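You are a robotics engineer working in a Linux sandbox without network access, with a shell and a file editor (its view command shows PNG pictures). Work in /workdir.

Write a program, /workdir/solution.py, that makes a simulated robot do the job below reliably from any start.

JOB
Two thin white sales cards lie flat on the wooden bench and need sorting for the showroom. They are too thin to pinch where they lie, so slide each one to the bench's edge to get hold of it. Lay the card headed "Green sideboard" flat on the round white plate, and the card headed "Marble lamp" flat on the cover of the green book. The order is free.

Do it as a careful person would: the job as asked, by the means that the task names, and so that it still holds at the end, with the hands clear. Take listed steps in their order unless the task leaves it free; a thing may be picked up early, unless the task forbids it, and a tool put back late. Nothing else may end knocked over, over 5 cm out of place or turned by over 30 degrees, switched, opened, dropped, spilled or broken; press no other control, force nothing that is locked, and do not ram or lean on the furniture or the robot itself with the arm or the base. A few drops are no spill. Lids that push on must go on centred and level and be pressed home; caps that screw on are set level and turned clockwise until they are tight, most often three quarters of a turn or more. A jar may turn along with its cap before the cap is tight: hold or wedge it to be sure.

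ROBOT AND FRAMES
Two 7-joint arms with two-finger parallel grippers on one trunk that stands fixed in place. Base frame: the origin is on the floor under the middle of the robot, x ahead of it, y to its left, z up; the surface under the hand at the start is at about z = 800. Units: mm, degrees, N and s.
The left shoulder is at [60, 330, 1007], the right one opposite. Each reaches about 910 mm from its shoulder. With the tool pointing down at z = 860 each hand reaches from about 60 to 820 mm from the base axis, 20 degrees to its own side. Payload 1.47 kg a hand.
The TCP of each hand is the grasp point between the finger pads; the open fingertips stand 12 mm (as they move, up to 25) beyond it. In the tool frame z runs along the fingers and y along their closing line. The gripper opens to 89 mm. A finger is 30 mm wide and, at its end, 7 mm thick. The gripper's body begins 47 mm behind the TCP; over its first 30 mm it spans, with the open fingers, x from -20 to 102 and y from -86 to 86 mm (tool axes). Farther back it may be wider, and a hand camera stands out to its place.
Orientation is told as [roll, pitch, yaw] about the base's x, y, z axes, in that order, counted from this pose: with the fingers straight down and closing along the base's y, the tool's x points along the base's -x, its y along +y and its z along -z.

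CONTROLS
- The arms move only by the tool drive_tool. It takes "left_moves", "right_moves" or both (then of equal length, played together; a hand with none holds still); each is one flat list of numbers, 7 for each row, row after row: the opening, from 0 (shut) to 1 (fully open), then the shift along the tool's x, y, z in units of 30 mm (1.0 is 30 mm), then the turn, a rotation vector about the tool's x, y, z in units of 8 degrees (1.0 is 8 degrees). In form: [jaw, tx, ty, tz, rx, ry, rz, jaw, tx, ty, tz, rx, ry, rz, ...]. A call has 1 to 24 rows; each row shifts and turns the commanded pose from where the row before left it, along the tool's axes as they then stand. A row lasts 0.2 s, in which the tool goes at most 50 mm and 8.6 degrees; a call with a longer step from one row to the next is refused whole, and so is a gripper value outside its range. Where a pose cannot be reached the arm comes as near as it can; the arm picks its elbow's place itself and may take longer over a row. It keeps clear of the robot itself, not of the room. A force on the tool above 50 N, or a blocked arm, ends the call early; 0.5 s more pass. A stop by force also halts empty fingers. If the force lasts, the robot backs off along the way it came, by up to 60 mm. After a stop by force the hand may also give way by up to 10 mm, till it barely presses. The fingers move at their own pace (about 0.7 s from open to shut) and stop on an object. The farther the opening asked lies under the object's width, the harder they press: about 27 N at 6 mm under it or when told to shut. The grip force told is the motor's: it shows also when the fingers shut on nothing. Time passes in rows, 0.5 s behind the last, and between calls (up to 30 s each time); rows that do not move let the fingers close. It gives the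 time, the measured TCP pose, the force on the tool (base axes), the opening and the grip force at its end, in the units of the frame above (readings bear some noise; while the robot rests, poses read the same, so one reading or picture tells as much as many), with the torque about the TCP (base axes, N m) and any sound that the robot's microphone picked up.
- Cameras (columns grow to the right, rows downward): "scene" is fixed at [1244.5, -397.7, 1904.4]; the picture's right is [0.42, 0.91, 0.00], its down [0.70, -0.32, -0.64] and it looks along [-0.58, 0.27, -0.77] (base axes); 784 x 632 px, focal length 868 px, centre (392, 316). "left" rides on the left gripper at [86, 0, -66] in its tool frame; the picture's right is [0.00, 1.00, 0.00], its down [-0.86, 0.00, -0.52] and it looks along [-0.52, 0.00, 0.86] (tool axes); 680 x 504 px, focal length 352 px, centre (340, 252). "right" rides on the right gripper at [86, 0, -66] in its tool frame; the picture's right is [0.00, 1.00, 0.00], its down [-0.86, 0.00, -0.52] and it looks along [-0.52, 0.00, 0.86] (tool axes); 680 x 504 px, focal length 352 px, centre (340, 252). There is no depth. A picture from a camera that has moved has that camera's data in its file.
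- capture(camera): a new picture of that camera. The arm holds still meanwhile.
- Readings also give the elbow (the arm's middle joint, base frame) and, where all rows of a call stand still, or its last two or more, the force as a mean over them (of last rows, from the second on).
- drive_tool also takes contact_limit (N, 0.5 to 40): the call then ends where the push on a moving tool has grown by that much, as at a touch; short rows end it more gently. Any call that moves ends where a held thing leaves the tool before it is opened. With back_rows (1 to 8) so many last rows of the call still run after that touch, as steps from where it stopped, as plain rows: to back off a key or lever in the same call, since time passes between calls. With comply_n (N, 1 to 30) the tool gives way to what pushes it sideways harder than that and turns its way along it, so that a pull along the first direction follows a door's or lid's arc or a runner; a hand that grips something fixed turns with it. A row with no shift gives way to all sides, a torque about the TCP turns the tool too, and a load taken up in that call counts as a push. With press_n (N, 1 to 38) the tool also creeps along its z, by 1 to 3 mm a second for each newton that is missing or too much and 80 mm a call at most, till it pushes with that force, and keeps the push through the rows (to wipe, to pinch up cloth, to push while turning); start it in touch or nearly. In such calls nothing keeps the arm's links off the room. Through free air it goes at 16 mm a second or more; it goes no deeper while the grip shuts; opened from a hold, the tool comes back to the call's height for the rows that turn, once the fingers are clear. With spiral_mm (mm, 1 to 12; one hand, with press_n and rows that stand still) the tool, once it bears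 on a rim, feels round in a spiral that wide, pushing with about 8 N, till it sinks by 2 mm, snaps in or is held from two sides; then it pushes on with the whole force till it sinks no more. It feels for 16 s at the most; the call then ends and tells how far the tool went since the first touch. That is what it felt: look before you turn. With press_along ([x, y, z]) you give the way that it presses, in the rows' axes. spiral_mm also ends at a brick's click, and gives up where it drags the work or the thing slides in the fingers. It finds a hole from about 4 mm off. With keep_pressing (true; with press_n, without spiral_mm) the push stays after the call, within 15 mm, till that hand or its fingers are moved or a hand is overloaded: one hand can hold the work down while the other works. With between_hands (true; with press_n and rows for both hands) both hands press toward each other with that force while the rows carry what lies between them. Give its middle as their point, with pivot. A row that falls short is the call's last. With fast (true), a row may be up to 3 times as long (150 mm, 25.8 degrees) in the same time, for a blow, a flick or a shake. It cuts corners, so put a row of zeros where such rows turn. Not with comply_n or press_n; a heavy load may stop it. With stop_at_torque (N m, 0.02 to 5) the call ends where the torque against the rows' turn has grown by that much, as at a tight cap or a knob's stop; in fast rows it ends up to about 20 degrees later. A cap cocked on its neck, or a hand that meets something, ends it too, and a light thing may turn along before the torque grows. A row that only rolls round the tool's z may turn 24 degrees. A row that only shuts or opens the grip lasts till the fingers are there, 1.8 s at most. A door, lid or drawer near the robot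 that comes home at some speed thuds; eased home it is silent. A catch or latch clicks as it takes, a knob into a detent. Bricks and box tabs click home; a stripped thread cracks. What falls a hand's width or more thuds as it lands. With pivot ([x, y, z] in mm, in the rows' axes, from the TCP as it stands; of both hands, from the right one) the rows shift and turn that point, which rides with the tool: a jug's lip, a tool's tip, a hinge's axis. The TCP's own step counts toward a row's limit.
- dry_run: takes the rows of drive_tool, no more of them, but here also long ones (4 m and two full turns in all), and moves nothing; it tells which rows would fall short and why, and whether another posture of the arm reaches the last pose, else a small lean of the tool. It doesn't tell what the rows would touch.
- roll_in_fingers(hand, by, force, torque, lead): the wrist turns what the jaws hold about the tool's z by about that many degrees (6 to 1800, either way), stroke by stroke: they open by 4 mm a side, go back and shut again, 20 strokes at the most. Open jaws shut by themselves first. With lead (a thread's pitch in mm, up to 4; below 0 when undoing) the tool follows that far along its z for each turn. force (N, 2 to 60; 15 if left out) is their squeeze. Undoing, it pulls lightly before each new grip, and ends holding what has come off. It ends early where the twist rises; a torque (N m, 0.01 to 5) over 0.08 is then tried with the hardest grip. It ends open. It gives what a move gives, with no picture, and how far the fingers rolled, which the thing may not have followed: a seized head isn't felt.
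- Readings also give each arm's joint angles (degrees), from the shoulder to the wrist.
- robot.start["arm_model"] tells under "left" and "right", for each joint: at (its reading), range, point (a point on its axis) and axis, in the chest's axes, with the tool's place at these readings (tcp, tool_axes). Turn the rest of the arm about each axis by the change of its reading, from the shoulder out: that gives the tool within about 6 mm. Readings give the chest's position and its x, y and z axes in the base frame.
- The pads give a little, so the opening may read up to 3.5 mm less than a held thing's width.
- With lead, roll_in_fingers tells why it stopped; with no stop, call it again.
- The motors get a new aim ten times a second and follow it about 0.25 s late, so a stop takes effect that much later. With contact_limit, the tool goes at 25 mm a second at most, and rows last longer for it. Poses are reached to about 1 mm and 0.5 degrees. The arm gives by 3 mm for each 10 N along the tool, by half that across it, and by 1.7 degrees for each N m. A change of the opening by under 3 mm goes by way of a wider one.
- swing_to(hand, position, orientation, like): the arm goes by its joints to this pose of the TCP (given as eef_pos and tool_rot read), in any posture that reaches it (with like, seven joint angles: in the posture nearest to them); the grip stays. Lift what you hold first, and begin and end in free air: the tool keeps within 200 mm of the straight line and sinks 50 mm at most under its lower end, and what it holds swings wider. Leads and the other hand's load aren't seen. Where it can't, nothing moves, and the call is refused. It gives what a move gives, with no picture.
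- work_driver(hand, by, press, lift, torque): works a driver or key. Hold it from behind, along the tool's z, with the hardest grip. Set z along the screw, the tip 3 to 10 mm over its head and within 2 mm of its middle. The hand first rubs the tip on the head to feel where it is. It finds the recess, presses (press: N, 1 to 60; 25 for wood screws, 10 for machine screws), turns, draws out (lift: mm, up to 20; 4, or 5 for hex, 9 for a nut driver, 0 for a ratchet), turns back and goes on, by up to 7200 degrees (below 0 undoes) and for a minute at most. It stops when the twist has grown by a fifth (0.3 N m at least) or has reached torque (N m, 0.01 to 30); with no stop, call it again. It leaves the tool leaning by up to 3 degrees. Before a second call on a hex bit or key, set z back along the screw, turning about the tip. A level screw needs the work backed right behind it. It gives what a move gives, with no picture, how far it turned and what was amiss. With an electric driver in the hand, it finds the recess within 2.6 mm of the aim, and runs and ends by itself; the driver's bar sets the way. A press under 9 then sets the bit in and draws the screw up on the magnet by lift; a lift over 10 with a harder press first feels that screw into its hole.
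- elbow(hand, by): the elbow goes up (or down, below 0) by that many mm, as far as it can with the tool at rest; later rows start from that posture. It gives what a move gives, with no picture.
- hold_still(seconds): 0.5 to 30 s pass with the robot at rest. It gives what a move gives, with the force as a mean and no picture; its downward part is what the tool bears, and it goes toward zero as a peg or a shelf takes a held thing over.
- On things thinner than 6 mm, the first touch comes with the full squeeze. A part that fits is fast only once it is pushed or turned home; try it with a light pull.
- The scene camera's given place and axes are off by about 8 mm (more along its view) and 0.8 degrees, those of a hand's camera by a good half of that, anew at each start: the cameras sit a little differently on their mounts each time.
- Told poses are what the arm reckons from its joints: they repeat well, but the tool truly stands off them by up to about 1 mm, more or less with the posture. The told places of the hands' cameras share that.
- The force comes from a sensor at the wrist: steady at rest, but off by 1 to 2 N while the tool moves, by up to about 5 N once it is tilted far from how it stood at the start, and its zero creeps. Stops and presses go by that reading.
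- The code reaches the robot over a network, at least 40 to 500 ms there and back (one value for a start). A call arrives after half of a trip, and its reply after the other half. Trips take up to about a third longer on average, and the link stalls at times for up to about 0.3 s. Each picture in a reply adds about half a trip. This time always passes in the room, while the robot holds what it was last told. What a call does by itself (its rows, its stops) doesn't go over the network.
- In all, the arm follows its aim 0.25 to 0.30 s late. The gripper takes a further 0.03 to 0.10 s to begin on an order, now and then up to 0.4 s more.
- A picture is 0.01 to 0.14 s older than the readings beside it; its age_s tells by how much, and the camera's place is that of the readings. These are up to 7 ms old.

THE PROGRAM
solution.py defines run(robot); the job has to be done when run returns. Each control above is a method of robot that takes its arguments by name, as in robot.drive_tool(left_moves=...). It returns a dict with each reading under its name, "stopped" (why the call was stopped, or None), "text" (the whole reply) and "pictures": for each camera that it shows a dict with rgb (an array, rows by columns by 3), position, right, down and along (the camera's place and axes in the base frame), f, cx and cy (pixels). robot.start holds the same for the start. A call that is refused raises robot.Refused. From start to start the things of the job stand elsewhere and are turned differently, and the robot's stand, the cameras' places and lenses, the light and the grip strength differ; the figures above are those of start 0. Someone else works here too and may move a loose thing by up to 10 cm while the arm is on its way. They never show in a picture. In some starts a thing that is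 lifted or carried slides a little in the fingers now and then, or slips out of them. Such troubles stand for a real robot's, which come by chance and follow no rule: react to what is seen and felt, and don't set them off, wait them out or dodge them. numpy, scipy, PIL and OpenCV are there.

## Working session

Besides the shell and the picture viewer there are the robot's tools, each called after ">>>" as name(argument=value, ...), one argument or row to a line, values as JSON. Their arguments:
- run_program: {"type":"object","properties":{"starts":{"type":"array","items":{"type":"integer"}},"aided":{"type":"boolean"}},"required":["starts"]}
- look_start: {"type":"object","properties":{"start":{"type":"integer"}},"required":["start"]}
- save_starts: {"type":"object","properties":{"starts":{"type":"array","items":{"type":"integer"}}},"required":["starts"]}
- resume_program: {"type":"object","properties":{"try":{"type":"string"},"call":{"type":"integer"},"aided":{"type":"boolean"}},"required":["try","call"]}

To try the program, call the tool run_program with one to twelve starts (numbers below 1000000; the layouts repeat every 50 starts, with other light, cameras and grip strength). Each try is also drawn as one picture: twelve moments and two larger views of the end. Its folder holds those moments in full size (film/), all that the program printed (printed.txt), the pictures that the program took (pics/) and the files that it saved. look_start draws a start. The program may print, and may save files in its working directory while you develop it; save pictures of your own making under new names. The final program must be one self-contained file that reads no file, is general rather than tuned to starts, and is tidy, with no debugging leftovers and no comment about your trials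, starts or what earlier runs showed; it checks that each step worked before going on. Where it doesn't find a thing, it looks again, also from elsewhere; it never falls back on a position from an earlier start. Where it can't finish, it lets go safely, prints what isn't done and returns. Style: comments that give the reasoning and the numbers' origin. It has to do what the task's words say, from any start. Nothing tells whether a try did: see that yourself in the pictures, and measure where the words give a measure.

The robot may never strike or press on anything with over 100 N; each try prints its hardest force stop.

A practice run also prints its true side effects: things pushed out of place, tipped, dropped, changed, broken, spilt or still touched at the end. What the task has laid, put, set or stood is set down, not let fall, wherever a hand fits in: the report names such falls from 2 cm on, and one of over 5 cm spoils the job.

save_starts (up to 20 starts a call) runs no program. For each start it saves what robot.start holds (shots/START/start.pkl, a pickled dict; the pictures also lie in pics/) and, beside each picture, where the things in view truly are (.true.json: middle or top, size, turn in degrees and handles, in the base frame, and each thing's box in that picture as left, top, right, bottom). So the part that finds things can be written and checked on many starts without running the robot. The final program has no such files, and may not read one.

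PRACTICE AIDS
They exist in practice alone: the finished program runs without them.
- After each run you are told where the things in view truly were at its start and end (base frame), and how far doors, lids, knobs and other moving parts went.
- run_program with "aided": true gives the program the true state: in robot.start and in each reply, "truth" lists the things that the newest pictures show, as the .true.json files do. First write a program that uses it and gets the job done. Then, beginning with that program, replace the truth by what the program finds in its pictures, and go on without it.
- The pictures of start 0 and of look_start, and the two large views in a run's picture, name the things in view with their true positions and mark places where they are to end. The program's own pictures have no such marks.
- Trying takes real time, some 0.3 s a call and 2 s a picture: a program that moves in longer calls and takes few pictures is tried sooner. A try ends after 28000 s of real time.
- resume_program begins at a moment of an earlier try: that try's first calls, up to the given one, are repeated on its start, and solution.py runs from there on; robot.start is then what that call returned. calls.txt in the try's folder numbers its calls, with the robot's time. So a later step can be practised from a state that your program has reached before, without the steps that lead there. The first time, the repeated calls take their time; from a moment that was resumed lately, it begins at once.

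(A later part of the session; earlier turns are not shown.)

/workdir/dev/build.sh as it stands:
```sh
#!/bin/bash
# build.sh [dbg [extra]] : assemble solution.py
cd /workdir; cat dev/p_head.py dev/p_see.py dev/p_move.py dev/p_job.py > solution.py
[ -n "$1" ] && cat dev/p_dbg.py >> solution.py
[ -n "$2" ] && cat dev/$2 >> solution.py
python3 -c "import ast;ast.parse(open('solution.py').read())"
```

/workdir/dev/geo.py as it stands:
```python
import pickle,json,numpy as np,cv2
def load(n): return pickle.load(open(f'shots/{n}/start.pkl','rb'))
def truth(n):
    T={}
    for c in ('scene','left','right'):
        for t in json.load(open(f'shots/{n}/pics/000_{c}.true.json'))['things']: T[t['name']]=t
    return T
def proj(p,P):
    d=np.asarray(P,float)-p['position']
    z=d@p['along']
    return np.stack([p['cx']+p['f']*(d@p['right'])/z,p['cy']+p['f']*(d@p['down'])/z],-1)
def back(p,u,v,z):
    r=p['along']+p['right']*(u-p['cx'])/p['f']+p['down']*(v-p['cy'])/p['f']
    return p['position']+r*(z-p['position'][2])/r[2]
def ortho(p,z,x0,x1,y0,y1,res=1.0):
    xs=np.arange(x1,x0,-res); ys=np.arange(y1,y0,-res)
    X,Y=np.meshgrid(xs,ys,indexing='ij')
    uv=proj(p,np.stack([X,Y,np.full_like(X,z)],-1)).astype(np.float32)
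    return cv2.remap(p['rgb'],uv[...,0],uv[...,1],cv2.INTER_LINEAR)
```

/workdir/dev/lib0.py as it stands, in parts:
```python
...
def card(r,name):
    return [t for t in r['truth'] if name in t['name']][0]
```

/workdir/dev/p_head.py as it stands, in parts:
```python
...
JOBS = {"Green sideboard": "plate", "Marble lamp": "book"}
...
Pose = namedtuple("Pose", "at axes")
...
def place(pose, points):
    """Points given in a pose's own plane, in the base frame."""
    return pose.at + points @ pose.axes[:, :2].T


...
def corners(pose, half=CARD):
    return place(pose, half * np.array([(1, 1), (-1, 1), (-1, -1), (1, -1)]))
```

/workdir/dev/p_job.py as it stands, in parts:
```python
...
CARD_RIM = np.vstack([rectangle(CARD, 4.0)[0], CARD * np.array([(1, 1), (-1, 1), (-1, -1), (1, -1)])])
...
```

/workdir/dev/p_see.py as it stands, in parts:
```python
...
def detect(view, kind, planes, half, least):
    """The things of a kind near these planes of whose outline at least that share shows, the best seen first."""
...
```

```bash
cd /workdir && cat dev/p_move.py && cat dev/p_dbg.py
```

```text
# ---------------------------------------------------------------- moving

TIP = 24.7                            # the fingertips beyond the TCP, shut or nearly; felt on the bench
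FULL_GAP = 89.0
CAMERA = np.array([86.0, 0.0, -66.0])  # in the tool's axes; it looks 31 degrees toward the fingers
POINTING_DOWN = np.diag([-1.0, 1.0, -1.0])  # the tool's axes at roll, pitch and yaw 0

# The arm keeps its elbow near where it finds it. From this posture (camera on the hand's far side) every
# joint stays well inside its range through dragging, pinching and laying down; it is the same for both arms.
REST_JOINTS = [30.0, -45.0, -20.0, 118.0, -15.0, 85.0, 25.0]


def camera_on_top(pitch, yaw):
    """Tool axes: pointing toward yaw, so far below level, the fingers side by side and the camera above."""
    return turn(UP * yaw) @ turn([0, pitch, 0]) @ np.array([[0.0, 0, 1], [0, -1, 0], [1, 0, 0]])


class Arm:
    """One arm: straight moves, touching, dragging and looking."""

    def __init__(self, robot, name, readings):
        self.robot, self.name, self.readings = robot, name, readings
        self.side = 1 if name == "left" else -1
        self.shoulder = np.array([60.0, 330.0 * self.side, 1007.0])
        self.gap = FULL_GAP
        self.held = None  # the pose of a pinched card in the tool's axes
        self.wood = wood_tone(robot.start["pictures"][name]["rgb"])
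        self.mount = np.zeros(6)
        # High and to its own side, out of the other arm's way.
        self.rest = Pose(np.array([390.0, 380.0 * self.side, 1150.0]), camera_on_top(70, 0))

    @property
    def pose(self):
        angles = self.readings[self.name + "_tool_rot"]
        return Pose(np.array(self.readings[self.name + "_eef_pos"], float),
                    Rotation.from_euler("xyz", angles, degrees=True).as_matrix() @ POINTING_DOWN)

    def bearing(self, point):
        return yaw_of(point - self.shoulder)

    def jaws_level(self, pitch, yaw):
        """Tool axes with one finger above the other and the camera toward the robot's middle."""
        return camera_on_top(pitch, yaw) @ turn(UP * 90 * self.side)

    def face_up(self, axes):
        """With the jaws level: the normal of the pads' plane that points upward."""
        return -self.side * axes[:, 1]

    def rows(self, goals, step, turn_step):
        """drive_tool rows along straight lines from the present pose through the goals."""
        rows, (at, axes) = [], self.pose
        for goal in goals:
            shift = goal.at - at
            spin = Rotation.from_matrix(axes.T @ goal.axes).as_rotvec(degrees=True)
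            count = int(np.ceil(max(np.linalg.norm(shift) / step, np.linalg.norm(spin) / turn_step, 1)))
            for _ in range(count):
                rows.append([self.gap / FULL_GAP, *(shift @ axes / count / 30), *(spin / count / 8)])
                axes = axes @ turn(spin / count)
            at = goal.at
        return rows

    def moves(self, rows):
        return {self.name + "_moves": [float(value) for row in rows for value in row]}

    def drive(self, rows, **options):
        """Plays rows, 24 to a call. Gives why they were stopped, or None."""
        for first in range(0, len(rows), 24):
            reply = self.robot.drive_tool(**self.moves(rows[first:first + 24]), **options)
            self.readings.update(reply)
            if reply["stopped"]:
                return reply["stopped"]
        return None

    def can_reach(self, *goals):
        return "every row is in reach" in self.robot.dry_run(**self.moves(self.rows(goals, 200, 40)[:24]))["text"]

    def move(self, *goals, step=45.0, turn_step=8.0, touch=None):
        """Goes through the goals. With touch (N) it stops at a touch, and tells whether there was one."""
        options = {"contact_limit": touch} if touch else {}
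        stopped = self.drive(self.rows(goals, step, turn_step), **options)
        if stopped and "held thing left" in stopped:
            if self.held:
                self.held = None
                raise Trouble("the card slipped out of the fingers")
            stopped = self.drive(self.rows(goals[-1:], step, turn_step), **options)
        if stopped and touch and "changed by as much as was asked" in stopped:
            return True
        if stopped:
            raise Trouble(f"the {self.name} arm was {stopped}")
        off_turn = Rotation.from_matrix(self.pose.axes.T @ goals[-1].axes).magnitude()
        if np.linalg.norm(self.pose.at - goals[-1].at) > 6 or np.degrees(off_turn) > 4:
            raise Trouble(f"the {self.name} arm fell short of {goals[-1].at.round()}")
        return False

    def shift(self, by, **options):
        return self.move(Pose(self.pose.at + by, self.pose.axes), **options)

    def set_gap(self, gap):
        self.gap = gap
        return self.drive([[gap / FULL_GAP] + [0.0] * 6] * 3)

    def drag(self, by, force):
        """With the fingertips on a card, presses and moves by so much (at most 45 mm), ending unstrained.

        The fingertips grip the card little better than the bench does: at 6 N and 30 mm/s it lags by a quarter,
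        at 12 N and 16 mm/s hardly at all. The friction bends the arm back by 0.37 mm for each N of the press, so
        the rows go that much farther and return. Three still rows let the press build up."""
        at, axes = self.pose
        slack = by / np.linalg.norm(by) * 0.37 * force
        still = [[0.0] * 7]
        rows = self.rows([Pose(at + by + slack, axes), Pose(at + by, axes)], 3.2, 8)
        stopped = self.drive(still * 3 + rows + still, press_n=force)
        if stopped and "held thing left" not in stopped:
            raise Trouble(f"the drag was {stopped}")

    def park(self):
        """Goes to the rest pose, and back into the rest posture if the elbow has wandered."""
        joints = self.name + "_joint angles"
        if np.linalg.norm(self.pose.at - self.rest.at) > 5:
            self.gap = FULL_GAP
            # At the start the camera is on the near side; the swing below takes it round the way the wrist allows.
            facing = self.pose.axes[:, 0] @ self.rest.axes[:, 0] > -0.5
            goal = self.rest if facing else Pose(self.rest.at, self.pose.axes)
            # Wherever this ends, it is higher than it began; the swing does the rest.
            self.drive(self.rows([goal], 45, 8))
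        if np.abs(np.subtract(self.readings[joints], REST_JOINTS)).max() > 25:
            angles = Rotation.from_matrix(self.rest.axes @ POINTING_DOWN).as_euler("xyz", degrees=True)
            self.readings.update(self.robot.swing_to(
                hand=self.name, position=self.rest.at.tolist(), orientation=angles.tolist(), like=REST_JOINTS))

    def view(self):
        return View(self.robot.capture(camera=self.name)["pictures"][self.name], self.wood, self.mount)

    def vantage(self, point, height, back, yaw):
        """The tool's pose that has the camera so high over a point and so far back from it, facing yaw.

        The point then shows 8 degrees above the picture's middle, clear of the fingers."""
        axes = camera_on_top(np.degrees(np.arctan2(height, back)) - 31 + 8, yaw)
        return Pose(point + UP * height - heading_to(yaw) * back - axes @ CAMERA, axes)

    def go_to_see(self, point, height, back=0.0, yaw=None):
        """Takes the camera over a point; where that is out of reach, to as near as it gets."""
        yaw = self.bearing(point) if yaw is None else yaw
        for more in (0, 60, 120, 200):
            goal = self.vantage(point, height, back + more, yaw)
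            if self.can_reach(goal):
                self.gap = FULL_GAP
                self.move(goal)
                return
        raise Trouble(f"the {self.name} camera cannot get over {point.round()}")




# ================= development logging (not part of the final program)
import pickle as _pk, functools as _ft
np.set_printoptions(precision=1, suppress=True)
_NM={'Green sideboard':'sideboard sales card','Marble lamp':'lamp sales card','book':'dark linen book','plate':'side plate'}
_T={}; _LOG=[]
class _Spy:
    def __init__(s,r): s._r=r; s.start=r.start; s.Refused=r.Refused; s.n=0
    def __getattr__(s,k):
        f=getattr(s._r,k)
        def g(**kw):
            s.n+=1
            r=f(**kw)
            for t in r.get('truth') or []: _T[t['name']]=t
            if k=='capture': _LOG.append((s.n,kw['camera'],dict(_T),{a.name:a.mount.copy() for a in (_J[0].left,_J[0].right)}))
            elif k=='dry_run':
                if 'every row' not in r['text']: print(f'    [{s.n}] dry:',r['text'][:170])
            else:
                h=kw.get('hand') or ('left' if 'left_moves' in kw else 'right')
                print(f"    [{s.n}] t={r['time_s']} {k[:5]} {h[0]} {r[h+'_eef_pos']} F={r[h+'_wrist_force']} w={r[h+'_width']} q={np.round(r[h+'_joint angles']).astype(int).tolist()} {(r['stopped'] or '')[:100]}")
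            return r
        return g
def _cmp(name,pose):
    t=_T.get(_NM[name]); y=yaw_of(pose.axes[:,0])
    if not t: return f"{name[:5]} {pose.at} y{y:.0f} t{tilt_of(pose):.1f}"
    c=np.array(t['centre']); c[2]=t['foot_top_z'][1] if name in TOP else c[2]
    return f"{name[:5]} {pose.at} err {pose.at-c}"+('' if name=='plate' else f" yerr {(y-t['yaw']+90)%180-90:.1f} tilt {tilt_of(pose):.1f}/{t['tilt']}")
_J=[]
def _wrap(name,after):
    f=getattr(Job,name)
    @_ft.wraps(f)
    def g(self,*a,**k):
        print(f'> {name}',*[x if isinstance(x,(str,int,float)) else getattr(x,'name','') for x in a])
        r=f(self,*a,**k)
        if after: print('= '+name,after(self,a,r))
        return r
    setattr(Job,name,g)
_wrap('survey',lambda s,a,r:' | '.join(_cmp(k,v) for k,v in s.things.items())+f' | edge {s.edge.at} {yaw_of(s.edge.axes[:,0]):.1f}')
_wrap('calibrate',lambda s,a,r:f'{a[0].mount.round(2).tolist()} bench {s.bench:.1f}')
_wrap('slide',lambda s,a,r:_cmp(a[0],s.things[a[0]])+f' edge {s.edge.at}')
_wrap('check_hold',lambda s,a,r:f'held {a[1].held.at} '+_cmp(a[0],Pose(a[1].pose.at+a[1].pose.axes@a[1].held.at,a[1].pose.axes@a[1].held.axes)))
_wrap('hover',lambda s,a,r:f'yaw {r:.0f}')
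_wrap('set_down',lambda s,a,r:_cmp(a[1],s.things[a[1]]) if a[1] in TOP else '')
_wrap('pinch',None); _wrap('withdraw',None)
_init=Job.__init__
def _i(self,r): _J.append(self); _init(self,r)
Job.__init__=_i
_run=run
def run(robot):
    try: _run(_Spy(robot))
    finally: _pk.dump(_LOG,open('log.pkl','wb'))
    print('\n'.join(['.'*100]*0))
```

```bash
cd /workdir && wc dev/p_job.py && sed -n 1,420p dev/p_job.py
```

```text
  510  3405 27141 dev/p_job.py
# ---------------------------------------------------------------- the job

CARD_RIM = np.vstack([rectangle(CARD, 4.0)[0], CARD * np.array([(1, 1), (-1, 1), (-1, -1), (1, -1)])])
FINGER_HALF_WIDTH = 15.0
OVERHANG = 30.0      # of the card's middle line: the pads are 38 mm long
STAYS_ON = 11.0      # the card's middle stays this far inside the edge, some five times the error of seeing it
PRESS_BEHIND = 12.0  # the fingertips press this far beyond the card's middle, so they stay over the bench
PINCH_GAP = 22.0     # the opening round a card
PINCH_PITCH = 8.0    # as level as the arm gets over the robot's own stand when the bench is at its nearest
RAMP_PITCH = 46.0    # steep enough for the card to slide off the pad and the knuckle to clear the plate's rim
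KNUCKLE = (65.0, 51.0)  # the shut gripper's lowest point: behind the fingertips, below the pads; felt on the bench

# Where along the edge a hand can pinch, counted toward its own side, with a cost in mm of dragging. Farther
# out its own shoulder is in the way and in the middle the robot's mast; beyond that it reaches across.
PINCH_SPOTS = [(105, 0), (88, 15), (122, 15), (-90, 300), (-120, 300)]

# Where to look for things whose place is not known: the front of the bench, its back, then in between and aside.
SEARCH_POINTS = [(420, 150), (420, -150), (660, 230), (660, -130), (450, 330), (450, -330), (440, 20),
                 (660, 40), (660, 400), (660, -330), (540, 150), (540, -150)]


def outside_by(kind, pose, points):
    """How far points lie outside a thing, seen from above; below 0 inside it."""
    local = (points - pose.at) @ turn(UP * yaw_of(pose.axes[:, 0]))[:, :2]
    if kind == "plate":
        return np.linalg.norm(local, axis=-1) - PLATE_RADIUS
    beyond = abs(local) - (BOOK if kind == "book" else CARD)
    return np.linalg.norm(np.maximum(beyond, 0), axis=-1) + np.minimum(beyond.max(axis=-1), 0)


def stands_out(card, direction, width):
    """How far a card reaches from its middle in a direction, within a band so wide to each side."""
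    rim = place(card, CARD_RIM) - card.at
    return (rim @ direction)[abs(rim @ np.cross(card.axes[:, 2], direction)) <= width].max()


class Job:
    def __init__(self, robot):
        self.robot = robot
        readings = dict(robot.start)
        self.left, self.right = Arm(robot, "left", readings), Arm(robot, "right", readings)
        self.bench = BENCH_Z
        self.edge = None
        self.things = {}  # poses by heading, "plate" and "book"
        self.calibrated = set()
        self.nudges = dict.fromkeys(JOBS, 0)

    def other(self, arm):
        return self.right if arm is self.left else self.left

    def arm_for(self, point):
        return self.left if point[1] > 0 else self.right

    def carrier(self, name):
        """The hand that lays a card: each serves the place that lies more to its side."""
        own, = (self.things[kind].at[1] for card, kind in JOBS.items() if card == name)
        others, = (self.things[kind].at[1] for card, kind in JOBS.items() if card != name)
        return self.left if own > others else self.right

    def plane(self, point, height):
        return Pose(np.array([point[0], point[1], self.bench + height]), np.eye(3))

    # ------------------------------------------------------------ finding things

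    def look(self, point, height, arm=None, back=40.0, yaw=None):
        """A picture from above a point of the bench, with the other hand out of the way."""
        arm = arm or self.arm_for(point)
        self.other(arm).park()
        arm.go_to_see(self.plane(point, 0).at, height, back, yaw)
        return arm.view()

    def lying_cards(self, view, point, half):
        """The cards round a point, on the bench or on something, by heading (None: could not be read)."""
        fits = detect(view, "card", [self.plane(point, 3), self.plane(point, 22)], (half, half), 0.65)
        return {read_heading(view, f.pose): f for f in reversed(fits)}

    def find_place(self, view, kind, point, half, least):
        fits = detect(view, kind, [self.plane(point, TOP[kind])], (half, half), least)
        return fits[0].pose if fits else None

    def survey(self):
        """Looks for everything anew: where it was last seen, then at card-like glimpses, then all over."""
        wanted = [*JOBS, "plate", "book"]
        last_seen, found, glimpses = dict(self.things), {}, []
        search = list(SEARCH_POINTS)
        for _ in range(len(search) + 8):
            missing = [name for name in wanted if name not in found]
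            if not missing and self.edge:
                self.things = found
                return
            hint = next((name for name in missing if name in last_seen), None)
            if hint:
                point, height = last_seen.pop(hint).at, 320
            elif glimpses and any(name in JOBS for name in missing):
                point, height = glimpses.pop(), 240
            elif search:
                point, height = search.pop(0), 340
            else:
                break
            view = self.look(point, height, yaw=0)
            for name, card in self.lying_cards(view, point, 330).items():
                if name and card.seen > 0.8:
                    found.setdefault(name, card.pose)
                elif name not in found and height > 240 and all(
                        apart(card.pose.at, pose.at) > 40 for key, pose in found.items() if key in JOBS):
                    glimpses.append(card.pose.at)
            for kind in TOP:
                pose = None if kind in found else self.find_place(view, kind, point, 330, 0.75)
                if pose:
                    found[kind] = pose
            self.edge = self.edge or find_edge(view, self.plane((point[0] - 80, point[1]), 0), (160, 280))
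        self.things.update(found)
        raise Trouble("not found: " + (", ".join(name for name in wanted if name not in found) or "the bench's edge"))

    def calibrate(self, arm):
        """Measures how a camera sits on its mount, from one card seen from three directions."""
        flat = [self.things[name] for name in JOBS if self.lies_on_bench(name)]
        if not flat:
            return
        point = min(flat, key=lambda card: apart(card.at, arm.shoulder)).at
        sightings = []
        for height, back, swing in ((230, 150, 0), (200, -50, 35), (200, -50, -35)):
            view = self.look(point, height, arm, back, arm.bearing(point) + swing)
            fits = detect(view, "card", [self.plane(point, 0)], (110, 110), 0.8)
            if not fits:
                raise Trouble("a card is no longer where it was")
            sightings.append((view, fits[0]))
        solved = solve_mount(sightings)
        if not solved:
            raise Trouble("three views of a card disagree")
        arm.mount, card = solved
        self.bench, self.edge = float(card.at[2]), None
        self.calibrated.add(arm)

    # ------------------------------------------------------------ judging

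    def room(self, name, points, kinds=None):
        """How far points are from the things other than the named card."""
        return np.min([outside_by(kind, pose, points) for kind, pose in self.things.items()
                       if kind != name and (kinds is None or kind in kinds)], axis=0)

    def lies_on_bench(self, name):
        card = self.things[name]
        # A corner can lie under the plate's rim; a card that leans on the plate or the book tilts by over 8 degrees.
        return tilt_of(card) < 5 and self.room(name, card.at, TOP) > 0

    def is_laid(self, name):
        """Whether a card lies flat in the middle of its plate or book."""
        card, kind = self.things[name], JOBS[name]
        off = apart(card.at, self.things[kind].at)
        over = outside_by(kind, self.things[kind], corners(card)).max()
        # 12 mm off its middle, the plate's slope tilts a card by 4 degrees. Across the book a card barely fits.
        centred = off < 12 if kind == "plate" else over < -1 or off < 5
        return tilt_of(card) < 8 and (centred or self.nudges[name] >= 2 and over < 8)

    # ------------------------------------------------------------ sliding

    def brink(self, card, along):
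        """Where a card's middle has to be for the pinch, at this y on the edge."""
        inward, sideways = self.edge.axes[:, 0], self.edge.axes[:, 1]
        inside = max(STAYS_ON, stands_out(card, -inward, 2.5) - OVERHANG)
        return self.edge.at + sideways * (along - self.edge.at[1]) / sideways[1] + inward * inside

    def route(self, name):
        """The cheapest way for a card to the edge, straight or by one bend, that touches nothing on the bench.

        Gives (cost, bends, y on the edge), or None."""
        card = self.things[name]
        rim = level_rim = (place(card, CARD_RIM[::3]) - card.at) * [1, 1, 0]
        rim = np.vstack([level_rim, (corners(card) - card.at) * [1, 1, 0]])
        needed = min(12.0, self.room(name, card.at + rim).min() - 1)

        def free(start, end):
            way = np.linspace(start, end, int(apart(start, end) / 8) + 2)
            return self.room(name, way[:, None] + rim).min() >= needed

        bends = [self.edge.at + self.edge.axes @ (inward, y - self.edge.at[1], 0)
                 for inward in range(40, 330, 30) for y in range(-450, 451, 30)]
        options = []
        for spot, cost in PINCH_SPOTS:
            along = spot * self.carrier(name).side
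            end = self.brink(card, along)
            if self.room(name, end + rim).min() >= 10:
                options.append((cost + apart(card.at, end), [], along, end))
                options += [(cost + 30 + apart(card.at, b) + apart(b, end), [b], along, end) for b in bends]
        for cost, way, along, end in sorted(options, key=lambda option: option[0]):
            stops = [card.at, *way, end]
            if all(free(a, b) for a, b in zip(stops, stops[1:])):
                return cost, way, along
        return None

    def press_on(self, arm, card, offset, axes):
        """Sets the shut fingertips on a card, beside its middle by an offset."""
        spot = card.at + offset
        spot[2] -= offset @ card.axes[:, 2] / card.axes[2, 2]
        above = np.array([spot[0], spot[1], max(spot[2] + 15, self.bench + TOP["book"] + 12) + TIP])
        if arm.pose.at[2] < above[2] - 3:
            arm.shift(UP * (above[2] - arm.pose.at[2]), step=10)
        arm.gap = 0.0
        arm.move(Pose(above, axes))
        if not arm.move(Pose(spot + UP * (TIP - 10), axes), step=5, touch=3):
            raise Trouble("the fingertips found no card under them")
        if abs(arm.pose.at[2] - TIP - spot[2]) > 8:
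            raise Trouble("the fingertips met something other than the card")

    def slide(self, name, stops, offset, force=12.0):
        """Drags a card through the stops, each a function from its pose to (where to, whether it is there).

        Between the pulls the dragging hand's own camera checks where the card has got to."""
        planned = self.things[name]
        arm = self.arm_for(planned.at)
        card = self.lying_cards(self.look(planned.at, 220, arm, 0, 0), planned.at, 190).get(name)
        if not card:
            raise Trouble(f'"{name}" is not where it was')
        self.things[name] = card = card.pose
        if apart(card.at, planned.at) > 10:
            raise Trouble(f'"{name}" has been moved')
        # The camera looks back at the edge. Far in, where tall things stand behind, it is turned aside.
        far_in = (card.at - self.edge.at) @ self.edge.axes[:, 0] > 280
        axes = camera_on_top(90, -80 * arm.side if far_in else 0)
        self.press_on(arm, card, offset, axes)
        for _ in range(24):
            view = arm.view()
            felt = Pose(np.append(card.at[:2], card.at[2]), card.axes)
            fits = detect(view, "card", [felt], (110, 110), 0.45)
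            if not fits or apart(fits[0].pose.at, card.at) > 22:
                raise Trouble(f'"{name}" is not under the fingertips')
            self.things[name] = card = fits[0].pose
            near_edge = self.edge.at + self.edge.axes[:, 1] * ((card.at - self.edge.at) @ self.edge.axes[:, 1])
            if apart(card.at, near_edge) < 70:
                # Seen in the same picture as the card, the edge shares any error with it.
                edge = find_edge(view, Pose(near_edge, self.edge.axes), (16, 130))
                if edge and abs((edge.at - near_edge) @ self.edge.axes[:, 0]) < 7:
                    self.edge = Pose(edge.at, self.edge.axes)
            while stops and stops[0](card)[1]:
                stops = stops[1:]
            if not stops:
                arm.shift(UP * 12, step=4)
                arm.shift(UP * 80)
                return
            if apart(arm.pose.at, card.at + offset) > 9:
                self.press_on(arm, card, offset, axes)
                continue
            pull = level(stops[0](card)[0] - card.at)
            pull *= min(1.0, 88 / np.linalg.norm(pull))
            parts = int(np.linalg.norm(pull) / 45) + 1
            for _ in range(parts):
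                arm.drag(pull / parts, force)
            card = Pose(card.at + pull, card.axes)
        raise Trouble(f'"{name}" does not follow the fingertips')

    def slide_to_edge(self, name, bends, along):
        def at_brink(card):
            goal = self.brink(card, along)
            across, aside, _ = (goal - card.at) @ self.edge.axes
            return goal, -2 < across < 4 and abs(aside) < 9

        stops = [lambda card, bend=bend: (bend, apart(card.at, bend) < 8) for bend in bends]
        self.slide(name, stops + [at_brink], self.edge.axes[:, 0] * PRESS_BEHIND)

    def slide_to(self, name, goal, within):
        self.slide(name, [lambda card: (goal, apart(card.at, goal) < within)], np.zeros(3), force=8.0)

    def free_place(self, name, near, axes):
        """The place on the front of the bench nearest to a point at which a card so turned has room."""
        rim = CARD_RIM @ axes[:, :2].T * [1, 1, 0]
        places = [self.edge.at + self.edge.axes @ (inward, y - self.edge.at[1], 0)
                  for inward in range(90, 330, 20) for y in range(-300, 401, 20)]
        return min(places, key=lambda p: apart(p, near) + 1000 * max(0.0, 20 - self.room(name, p + rim).min()))

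    # ------------------------------------------------------------ pinching

    def pinch(self, name, arm):
        """Takes a card that stands out over the edge and lifts it over the bench."""
        card, watcher = self.things[name], self.other(arm)
        inward = self.edge.axes[:, 0]
        inside = (card.at - self.edge.at) @ inward
        on_edge = np.append((card.at - inward * inside)[:2], self.bench + 1)
        axes = arm.jaws_level(PINCH_PITCH, yaw_of(inward))
        # The lower finger goes down 9 mm short of the card, counting a band 8 mm wider than itself.
        short = stands_out(card, -inward, FINGER_HALF_WIDTH + 8) - inside + 9
        ready = on_edge - inward * short - axes[:, 2] * TIP

        watcher.park()
        if arm.pose.at[2] > 1000:
            arm.move(Pose(on_edge + inward * 25 + UP * 130, camera_on_top(90, 0)))
        arm.gap = PINCH_GAP
        arm.move(Pose(on_edge - inward * 30 + UP * 130, axes), Pose(ready + UP * 60, axes))
        watcher.go_to_see(on_edge + inward * 70, 330, 80)
        arm.move(Pose(ready, axes), step=20)
        seen = detect(watcher.view(), "card", [card], (110, 110), 0.6)
        if not seen or apart(seen[0].pose.at, card.at) > 7:
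            raise Trouble(f'"{name}" is no longer at the edge')

        # The lower fingertip feels for the bench's front; the upper one passes over the card.
        if not arm.move(Pose(ready + inward * (short + 8), axes), step=4, touch=3):
            raise Trouble("the lower finger did not find the bench's front")
        felt = (arm.pose.at + axes[:, 2] * TIP - on_edge) @ inward
        if felt < -8:
            raise Trouble("the fingers met something short of the bench")
        # Level with the middle of the pads, the card is hardly levered when they shut.
        arm.move(Pose(ready + inward * (short + felt - 2) + UP * 2, axes))
        arm.set_gap(0.0)
        ahead, aside = (card.at + inward * felt - arm.pose.at) @ self.edge.axes[:, :2]
        tilt = turn(self.edge.axes[:, 1] * PINCH_PITCH)
        flat = turn(UP * yaw_of(card.axes[:, 0]))
        arm.held = Pose((tilt @ self.edge.axes @ (ahead, aside, 0)) @ axes, axes.T @ tilt @ flat)
        # Up past the edge, then in over the bench at once, so that a card that slips does not fall to the floor.
        at = arm.pose.at
        arm.move(Pose(at + UP * 16, axes), Pose(at + UP * 52 + inward * 45, axes), step=12)
        self.check_hold(name, arm, watcher.view())

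    def check_hold(self, name, arm, view):
        """Measures how the card sits in the fingers."""
        at, axes = arm.pose
        expected = Pose(at + axes @ arm.held.at, axes @ arm.held.axes)
        normal = arm.face_up(axes)
        for card in detect(view, "card", [expected], (130, 130), 0.5):
            if abs((card.pose.at - at) @ normal) < 9 and card.pose.axes[:, 2] @ normal > np.cos(np.radians(7)):
                # It lies in the pads' plane; only its place and turn within that plane are taken from the picture.
                middle = place(expected, view.on_plane(view.pixels(card.pose.at)[None], expected)[0])
                twist = yaw_of(card.pose.axes[:, 0] @ expected.axes)
                arm.held = Pose((middle - at) @ axes, arm.held.axes @ turn(UP * twist))
                return
        lying = self.lying_cards(view, expected.at, 260)
        if name in lying:
            arm.held, self.things[name] = None, lying[name].pose
            raise Trouble(f'"{name}" is not in the fingers')
        raise Trouble(f'"{name}" cannot be seen in the fingers')

    # ------------------------------------------------------------ laying down

    def ground(self, kind, point):
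        """The height of the surface at a point of the plate, the book or the bench."""
        if kind == "plate":
            # The plate's bottom is 6 mm high and flat out to 66 mm; from there it rises evenly to the rim.
            return self.bench + np.interp(apart(point, self.things[kind].at), (66, 96), (6, TOP[kind]))
        return self.bench + TOP.get(kind, 0.0)

    def laying(self, arm, kind, middle, yaw):
        """The tool's poses that lay the held card with its middle at a point: far end down, then the release."""
        rim = place(arm.held, CARD_RIM)
        far = rim[:, 2].max()
        near = rim[abs(rim[:, 0]) <= FINGER_HALF_WIDTH + 2, 2].min()  # the card's end that rests on the lower pad
        ahead = heading_to(yaw)
        height = self.bench + REST.get(kind, 0.0)
        far_end = (np.append(middle[:2], height) + ahead * (far - arm.held.at[2])
                   - arm.jaws_level(0, yaw)[:, 0] * arm.held.at[0])

        # As flat as it can be with the knuckle 5 mm clear of whatever is under it.
        for pitch in np.arange(14.0, RAMP_PITCH):
            axes = arm.jaws_level(pitch, yaw)
            down = Pose(far_end + UP - axes[:, 2] * far, axes)
            knuckle = down.at + axes[:, 2] * (TIP - KNUCKLE[0]) - arm.face_up(axes) * KNUCKLE[1]
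            under = [TOP[k] for k in TOP if k == kind or outside_by(k, self.things[k], knuckle) < 45]
            if knuckle[2] > self.bench + max(under, default=0.0) + 5:
                break

        # The opened hand steepens and draws back so that the far end stays where it is while the near end
        # slides down the pad. The pad's lip is 5 mm over the fingertip's underside, which keeps 3 mm clear.
        axes = arm.jaws_level(RAMP_PITCH, yaw)
        length = far - near
        last = far_end - ahead * (length + 12)
        lip = max(self.ground(kind, last + axes[:, 0] * s * FINGER_HALF_WIDTH) for s in (-1, 1))
        lip = max(lip, height) + 8 - height
        release = []
        for on_pad in (min(TIP - near, 18.0), -10.0):
            rise = lip + max(on_pad, 0) * np.sin(np.radians(RAMP_PITCH))
            near_end = far_end - ahead * (np.sqrt(length ** 2 - rise ** 2) - min(on_pad, 0)) + UP * rise
            release.append(Pose(near_end + axes[:, 2] * (max(on_pad, 0) - TIP) + arm.face_up(axes) * PINCH_GAP / 2, axes))
        return down, release

    def laying_yaws(self, arm, kind, middle):
        """The directions from which the hand may lay the card, the best first.

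        Pointing 20 to 75 degrees outward of the line from its shoulder, the wrist neither straightens nor runs
        out of turn; beyond 45 degrees it would cross the other arm. On the book the card should lie lengthwise."""
        straight = arm.side * arm.bearing(middle)
        yaws = arm.side * np.arange(straight + 20, max(straight + 21, min(straight + 75, 46)), 3.0)

        def cost(yaw):
            awkward = abs(arm.side * yaw - straight - 35) / 10
            if kind != "book":
                return awkward
            card = Pose(middle, arm.jaws_level(0, yaw) @ arm.held.axes)
            return awkward + max(outside_by(kind, self.things[kind], corners(card)).max(), -22)

        return sorted(yaws, key=cost)

    def hover(self, arm, kind, middle):
        """Carries the card to just above where it is to lie. Gives the direction chosen."""
        for yaw in self.laying_yaws(arm, kind, middle)[::2][:5]:
            down, release = self.laying(arm, kind, middle, yaw)
            # The card's far end and the knuckle pass 12 mm over the book, the tallest thing in the way.
            over = Pose(down.at + UP * (TOP["book"] + 12 - REST.get(kind, 0.0)), down.axes)
            if arm.can_reach(over, down, *release):
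                arm.move(over, step=30, turn_step=5)
                return yaw
        raise Trouble(f"the {kind} is out of reach")

    def set_down(self, arm, kind, middle, yaw):
        down, release = self.laying(arm, kind, middle, yaw)
        arm.move(Pose(down.at + UP * max(8.0, arm.pose.at[2] - down.at[2] - 5), down.axes), step=15)
        arm.move(down, step=5, touch=4)
        arm.held = None
        arm.set_gap(PINCH_GAP)
        arm.move(*release, step=4, turn_step=3)
        away = release[-1].at - heading_to(yaw) * 20
        arm.move(Pose(away + UP * 20, release[-1].axes), Pose(away + UP * 80, release[-1].axes), step=15)

    def lay(self, name, arm):
        """Lays the held card on its plate or book, once a look from above shows both where they were thought."""
        kind, watcher = JOBS[name], self.other(arm)
        for _ in range(5):
            target = self.things[kind]
            # With its camera 460 mm up, the watching hand's fingers are above the working hand's wrist.
            watcher.go_to_see(self.plane(target.at, 0).at, 460, 110)
            yaw = self.hover(arm, kind, target.at)
            before = self.laying(arm, kind, target.at, yaw)[0]
            view = watcher.view()
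```

```bash
cd /workdir && sed -n 420,520p dev/p_job.py; cat dev/sheet.py; cat dev/summ.py; cat dev/t_see.py; nproc
```

```text
            view = watcher.view()
            self.check_hold(name, arm, view)
            target = self.find_place(view, kind, target.at, 260, 0.4)
            if not target:
                raise Trouble(f"the {kind} cannot be seen under the card")
            self.things[kind] = target
            if apart(self.laying(arm, kind, target.at, yaw)[0].at, before.at) < 12:
                self.set_down(arm, kind, target.at, yaw)
                return
        raise Trouble(f'"{name}" and the {kind} do not stay in line')

    # ------------------------------------------------------------ the whole

    def withdraw(self):
        """Gets both hands clear from wherever they are; a card that is still held is set down on the bench."""
        for arm in sorted((self.left, self.right), key=lambda a: a.pose.at[2]):
            at, axes = arm.pose
            if at[2] < self.bench + 15 and abs(axes[2, 2]) < 0.4:  # at the edge, round a card
                arm.held = None
                arm.set_gap(PINCH_GAP)
                arm.drive(arm.rows([Pose(at - self.edge.axes[:, 0] * 50, axes)], 10, 8))
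            if arm.held:
                self.other(arm).park()
                middle = self.free_place(self.carrying, self.edge.at * [1, 0, 1] + (130, 150 * arm.side, 0),
                                         arm.jaws_level(0, 0) @ arm.held.axes)
                self.set_down(arm, "bench", middle, self.hover(arm, "bench", middle))
                self.things[self.carrying] = Pose(middle, np.eye(3))
            at, axes = arm.pose
            if at[2] < self.bench + 120:
                arm.drive(arm.rows([Pose(at + UP * 10, axes), Pose(np.append(at[:2], self.bench + 130), axes)], 20, 8))
        for arm in sorted((self.left, self.right), key=lambda a: -a.pose.at[2]):
            arm.park()

    def advance(self, names):
        """Does the next thing that one of these cards needs."""
        for name in names:
            if not self.lies_on_bench(name):
                card, kind = self.things[name], JOBS[name]
                if outside_by(kind, self.things[kind], card.at) < -15 and self.nudges[name] < 3:
                    self.nudges[name] += 1
                    self.slide_to(name, self.things[kind].at, 4)
                else:
                    self.slide_to(name, self.free_place(name, card.at, card.axes), 10)
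                return
        routes = {name: route for name in names if (route := self.route(name))}
        if not routes:
            raise Trouble("no card has a free way to the edge")
        name = min(routes, key=lambda name: routes[name][0])
        self.carrying, self.nudges[name] = name, 0
        self.slide_to_edge(name, *routes[name][1:])
        arm = self.carrier(name)
        self.pinch(name, arm)
        try:
            self.lay(name, arm)
        finally:
            at, axes = arm.pose
            self.things[name] = Pose(at + level(axes[:, 2]) * 60, np.eye(3))  # where to look for it first

    def work(self):
        """Gives the headings of the cards that could not be laid."""
        to_do, troubles = list(JOBS), 0
        for _ in range(20):
            try:
                self.withdraw()
                self.survey()
                if len(self.calibrated) < 2 and any(self.lies_on_bench(name) for name in JOBS):
                    for arm in (self.left, self.right):
                        if arm not in self.calibrated:
                            self.calibrate(arm)
                    self.survey()
                to_do = [name for name in JOBS if not self.is_laid(name)]
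                if not to_do:
                    break
                self.advance(to_do)
            except (Trouble, self.robot.Refused) as trouble:
                print("Looking again:", trouble)
                troubles += 1
                if troubles >= 10:
                    break
        return to_do


def run(robot):
    job = Job(robot)
    not_laid = job.work()
    try:
        job.withdraw()
    except (Trouble, robot.Refused) as trouble:
        print("The hands could not be parked:", trouble)
    for name, kind in JOBS.items():
        print(f'NOT DONE: "{name}" is not on the {kind}.' if name in not_laid else f'"{name}" lies on the {kind}.')
import sys,cv2,numpy as np,glob
def sheet(files,out,cols=3,w=540):
    ims=[]
    for f in files:
        im=cv2.imread(f); im=cv2.resize(im,(w,int(w*504/680)),interpolation=cv2.INTER_AREA)
        cv2.putText(im,'/'.join(f.split('/')[-3::2])[:-4],(5,18),0,0.55,(0,0,255),2); ims.append(im)
    while len(ims)%cols: ims.append(np.zeros_like(ims[0]))
    cv2.imwrite(out,np.vstack([np.hstack(ims[i:i+cols]) for i in range(0,len(ims),cols)]))
if __name__=='__main__':
    d=sys.argv[1]
    sheet([glob.glob(f'{d}/pics/{int(n):03d}_*.png')[0] for n in sys.argv[2:]],'dev/a.jpg')
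import pickle,json,sys,glob,os
for n in sorted(int(x) for x in os.listdir('shots')):
    s=pickle.load(open(f'shots/{n}/start.pkl','rb'))
    T={}
    for c in ('scene','left','right'):
        for t in json.load(open(f'shots/{n}/pics/000_{c}.true.json'))['things']: T[t['name']]=t
    print(n,'L',s['left_eef_pos'],s['left_tool_rot'],'R',s['right_eef_pos'],s['right_tool_rot'],s['chest position'], s['pictures']['scene']['position'], s['pictures']['left']['f'])
    for k,t in sorted(T.items()):
        print('     ',k,t['centre'],t.get('size'),t.get('yaw'),t.get('foot_top_z'))
import sys,time; sys.path.insert(0,'dev')
from geo import load,truth
exec(open('dev/p_head.py').read()+open('dev/p_see.py').read())
np.set_printoptions(precision=1,suppress=True)
NM={'Green sideboard':'sideboard sales card','Marble lamp':'lamp sales card','book':'dark linen book','plate':'side plate'}
for n in map(int,sys.argv[1:]):
    s=load(n);T=truth(n)
    for c in ('left','right'):
        t0=time.time()
        p=s['pictures'][c]; v=View(p,wood_tone(p['rgb']),np.zeros(6))
        at=lambda z:Pose(np.array([540,p['position'][1],z]),np.eye(3))
        out=[]
        for f in detect(v,'card',[at(804),at(822)],(300,380),0.65):
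            nm=read_heading(v,f.pose)
            tn=min(JOBS,key=lambda k:apart(T[NM[k]]['centre'],f.pose.at)); t=T[NM[tn]]
            out.append(f"{tn[0]}{'+' if nm==tn else '?' if nm is None else '!!WRONG'} s{f.seen:.2f} {f.pose.at-t['centre']} t{tilt_of(f.pose):.0f}")
        for k in ('book','plate'):
            for f in detect(v,k,[at(800+TOP[k])],(330,420),0.45):
                t=T[NM[k]]; out.append(f"{k[0]} s{f.seen:.2f} {(f.pose.at-t['centre'])[:2]}"+(f" y{(yaw_of(f.pose.axes[:,0])-t['yaw']+90)%180-90:.0f}" if k=='book' else ''))
        e=find_edge(v,Pose(np.array([350,p['position'][1],800]),np.eye(3)),(150,300))
        print(n,c[0],' | '.join(out),'' if e is None else f'E{e.at[0]:.1f}')
2
```

```bash
cd /workdir && python3 - <<'E'
import re
p='dev/p_move.py'; s=open(p).read()
s=s.replace("REST_JOINTS = [30.0, -45.0, -20.0, 118.0, -15.0, 85.0, 25.0]","REST_JOINTS = [44.0, -53.0, -29.0, 127.0, -30.0, 83.0, 21.0]")
open(p,'w').write(s)
p='dev/p_job.py'; s=open(p).read()
s=s.replace("""        self.nudges = dict.fromkeys(JOBS, 0)
""","""        self.nudges = dict.fromkeys(JOBS, 0)
        self.carrying = None  # the heading of the card last taken up
""")
s=s.replace("""        rim = level_rim = (place(card, CARD_RIM[::3]) - card.at) * [1, 1, 0]
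        rim = np.vstack([level_rim, (corners(card) - card.at) * [1, 1, 0]])
""","""        rim = (np.vstack([place(card, CARD_RIM[::3]), corners(card)]) - card.at) * [1, 1, 0]
""")
s=s.replace("""            felt = Pose(np.append(card.at[:2], card.at[2]), card.axes)
            fits = detect(view, "card", [felt], (110, 110), 0.45)
""","""            fits = detect(view, "card", [card], (110, 110), 0.45)
""")
s=s.replace("""        own, = (self.things[kind].at[1] for card, kind in JOBS.items() if card == name)
        others, = (self.things[kind].at[1] for card, kind in JOBS.items() if card != name)
        return self.left if own > others else self.right
""","""        between = (self.things["plate"].at[1] + self.things["book"].at[1]) / 2
        return self.left if self.things[JOBS[name]].at[1] > between else self.right
""")
open(p,'w').write(s)
E
dev/build.sh dbg && echo ok
```

```text
ok
```

>>> run_program(
  starts=[1],
  aided=true,
)

```text
start 1: the program ran to its end; ended at 188 s after 162 calls; force stops 0; side effects: none; picture: runs/009_start1/film.png
truly, at the start (base frame, mm): sideboard sales card middle [375.0, 145.0, 800.0], turned -99.0 degrees; side plate middle [615.0, 140.0, 810.0], turned 115.0 degrees; lamp sales card middle [396.0, -95.0, 800.0], turned 29.0 degrees; dark linen book middle [639.0, -156.0, 814.0], turned 48.0 degrees; right cabinet door middle [856.0, -115.0, 1000.0], turned to 0.0 degrees (shut 0.0, open 100.0); kitchen scale tare button middle [629.0, -465.0, 819.0], slid to -0.0 (shut 0.0, open 2.0)
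truly, at the end (base frame, mm): sideboard sales card middle [375.0, 145.0, 800.0], turned -99.0 degrees; side plate middle [615.0, 140.0, 810.0], turned 115.0 degrees; lamp sales card middle [396.0, -95.0, 800.0], turned 29.0 degrees; dark linen book middle [639.0, -156.0, 814.0], turned 48.0 degrees; kitchen scale tare button middle [629.0, -465.0, 819.0], slid to -0.0 (shut 0.0, open 2.0)
truly, parts that move: right cabinet door turns from 0 (shut) to 100 (open) degrees: 0 at the start, 0 to 0 on the way, 0 at the end; kitchen scale tare button slides from 0 (shut) to 2 (open) mm: -0 at the start, -0 to -0 on the way, -0 at the end; ink pad lid turns from 0 (shut) to 175 (open) degrees: -0 at the start, -0 to -0 on the way, -0 at the end
er); short by 104.0 mm and 15.0 degrees; no clear posture reaches the last pose from he
    [145] dry: left hand would fall short: row 2 (row 2: joint 2, 4 at its end (1 is at the shoulder); short by 131.0 mm and 22.0 degrees; no clear posture reaches the last pose from he
    [146] dry: left hand would fall short: row 2 (row 2: joint 2, 4 at its end (1 is at the shoulder); short by 143.0 mm and 25.0 degrees; no clear posture reaches the last pose from he
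    [147] dry: left hand would fall short: row 2 (row 2: the arm would meet the robot's body; short by 159.0 mm and 29.0 degrees; no clear posture reaches the last pose from here)
Looking again: the left camera cannot get over [376. 152. 800.]
> withdraw
> survey
    [149] t=172.9 drive l [294.4, 152.7, 1018.9] F=[0.0, 1.3, 1.2] w=88.8 q=[45, -56, 6, 159, -20, 59, 57] 
    [152] t=177.3 drive l [534.3, 146.0, 1021.5] F=[0.1, 0.8, 0.6] w=88.8 q=[36, -12, -11, 131, -25, 36, 42] 
    [154] t=181.7 drive l [391.4, 380.4, 1149.4] F=[-0.1, 1.1, 0.8] w=88.8 q=[30, -48, -23, 128, -22, 78, 12] 
    [156] t=183.9 drive r [555.4, -151.7, 1019.7] F=[0.0, 0.1, -0.3] w=88.8 q=[54, -10, -30, 127, -28, 36, 42] 
= survey Green [376.7 152.6 794.7] err [ 1.7  7.6 -5.3] yerr -0.4 tilt 2.4/0 | Marbl [397.9 -85.7 792.7] err [ 1.9  9.3 -7.3] yerr 0.7 tilt 0.6/0 | plate [616.1 146.9 815.5] err [ 1.1  6.9 -4.5] | book [ 636.4 -152.1  828.9] err [-2.6  3.9  0.9] yerr -0.0 tilt 0.0/0 | edge [322.3  98.8 800. ] -0.1
> calibrate left
    [158] t=187.6 drive r [389.5, -380.1, 1148.8] F=[0.2, 0.1, -0.4] w=88.8 q=[43, -54, -28, 128, -30, 82, 20] 
    [159] dry: left hand would fall short: row 2 (row 2: joint 2, 4 at its end (1 is at the shoulder); short by 104.0 mm and 16.0 degrees; no clear posture reaches the last pose from he
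    [160] dry: left hand would fall short: row 2 (row 2: joint 2, 4 at its end (1 is at the shoulder); short by 132.0 mm and 22.0 degrees; no clear posture reaches the last pose from he
    [161] dry: left hand would fall short: row 2 (row 2: joint 2, 4 at its end (1 is at the shoulder); short by 151.0 mm and 27.0 degrees; no clear posture reaches the last pose from he
    [162] dry: left hand would fall short: row 2 (row 2: the arm would meet the robot's body; short by 160.0 mm and 30.0 degrees; no clear posture reaches the last pose from here)
Looking again: the left camera cannot get over [377. 153. 800.]
> withdraw
NOT DONE: "Green sideboard" is not on the plate.
NOT DONE: "Marble lamp" is not on the book.
```

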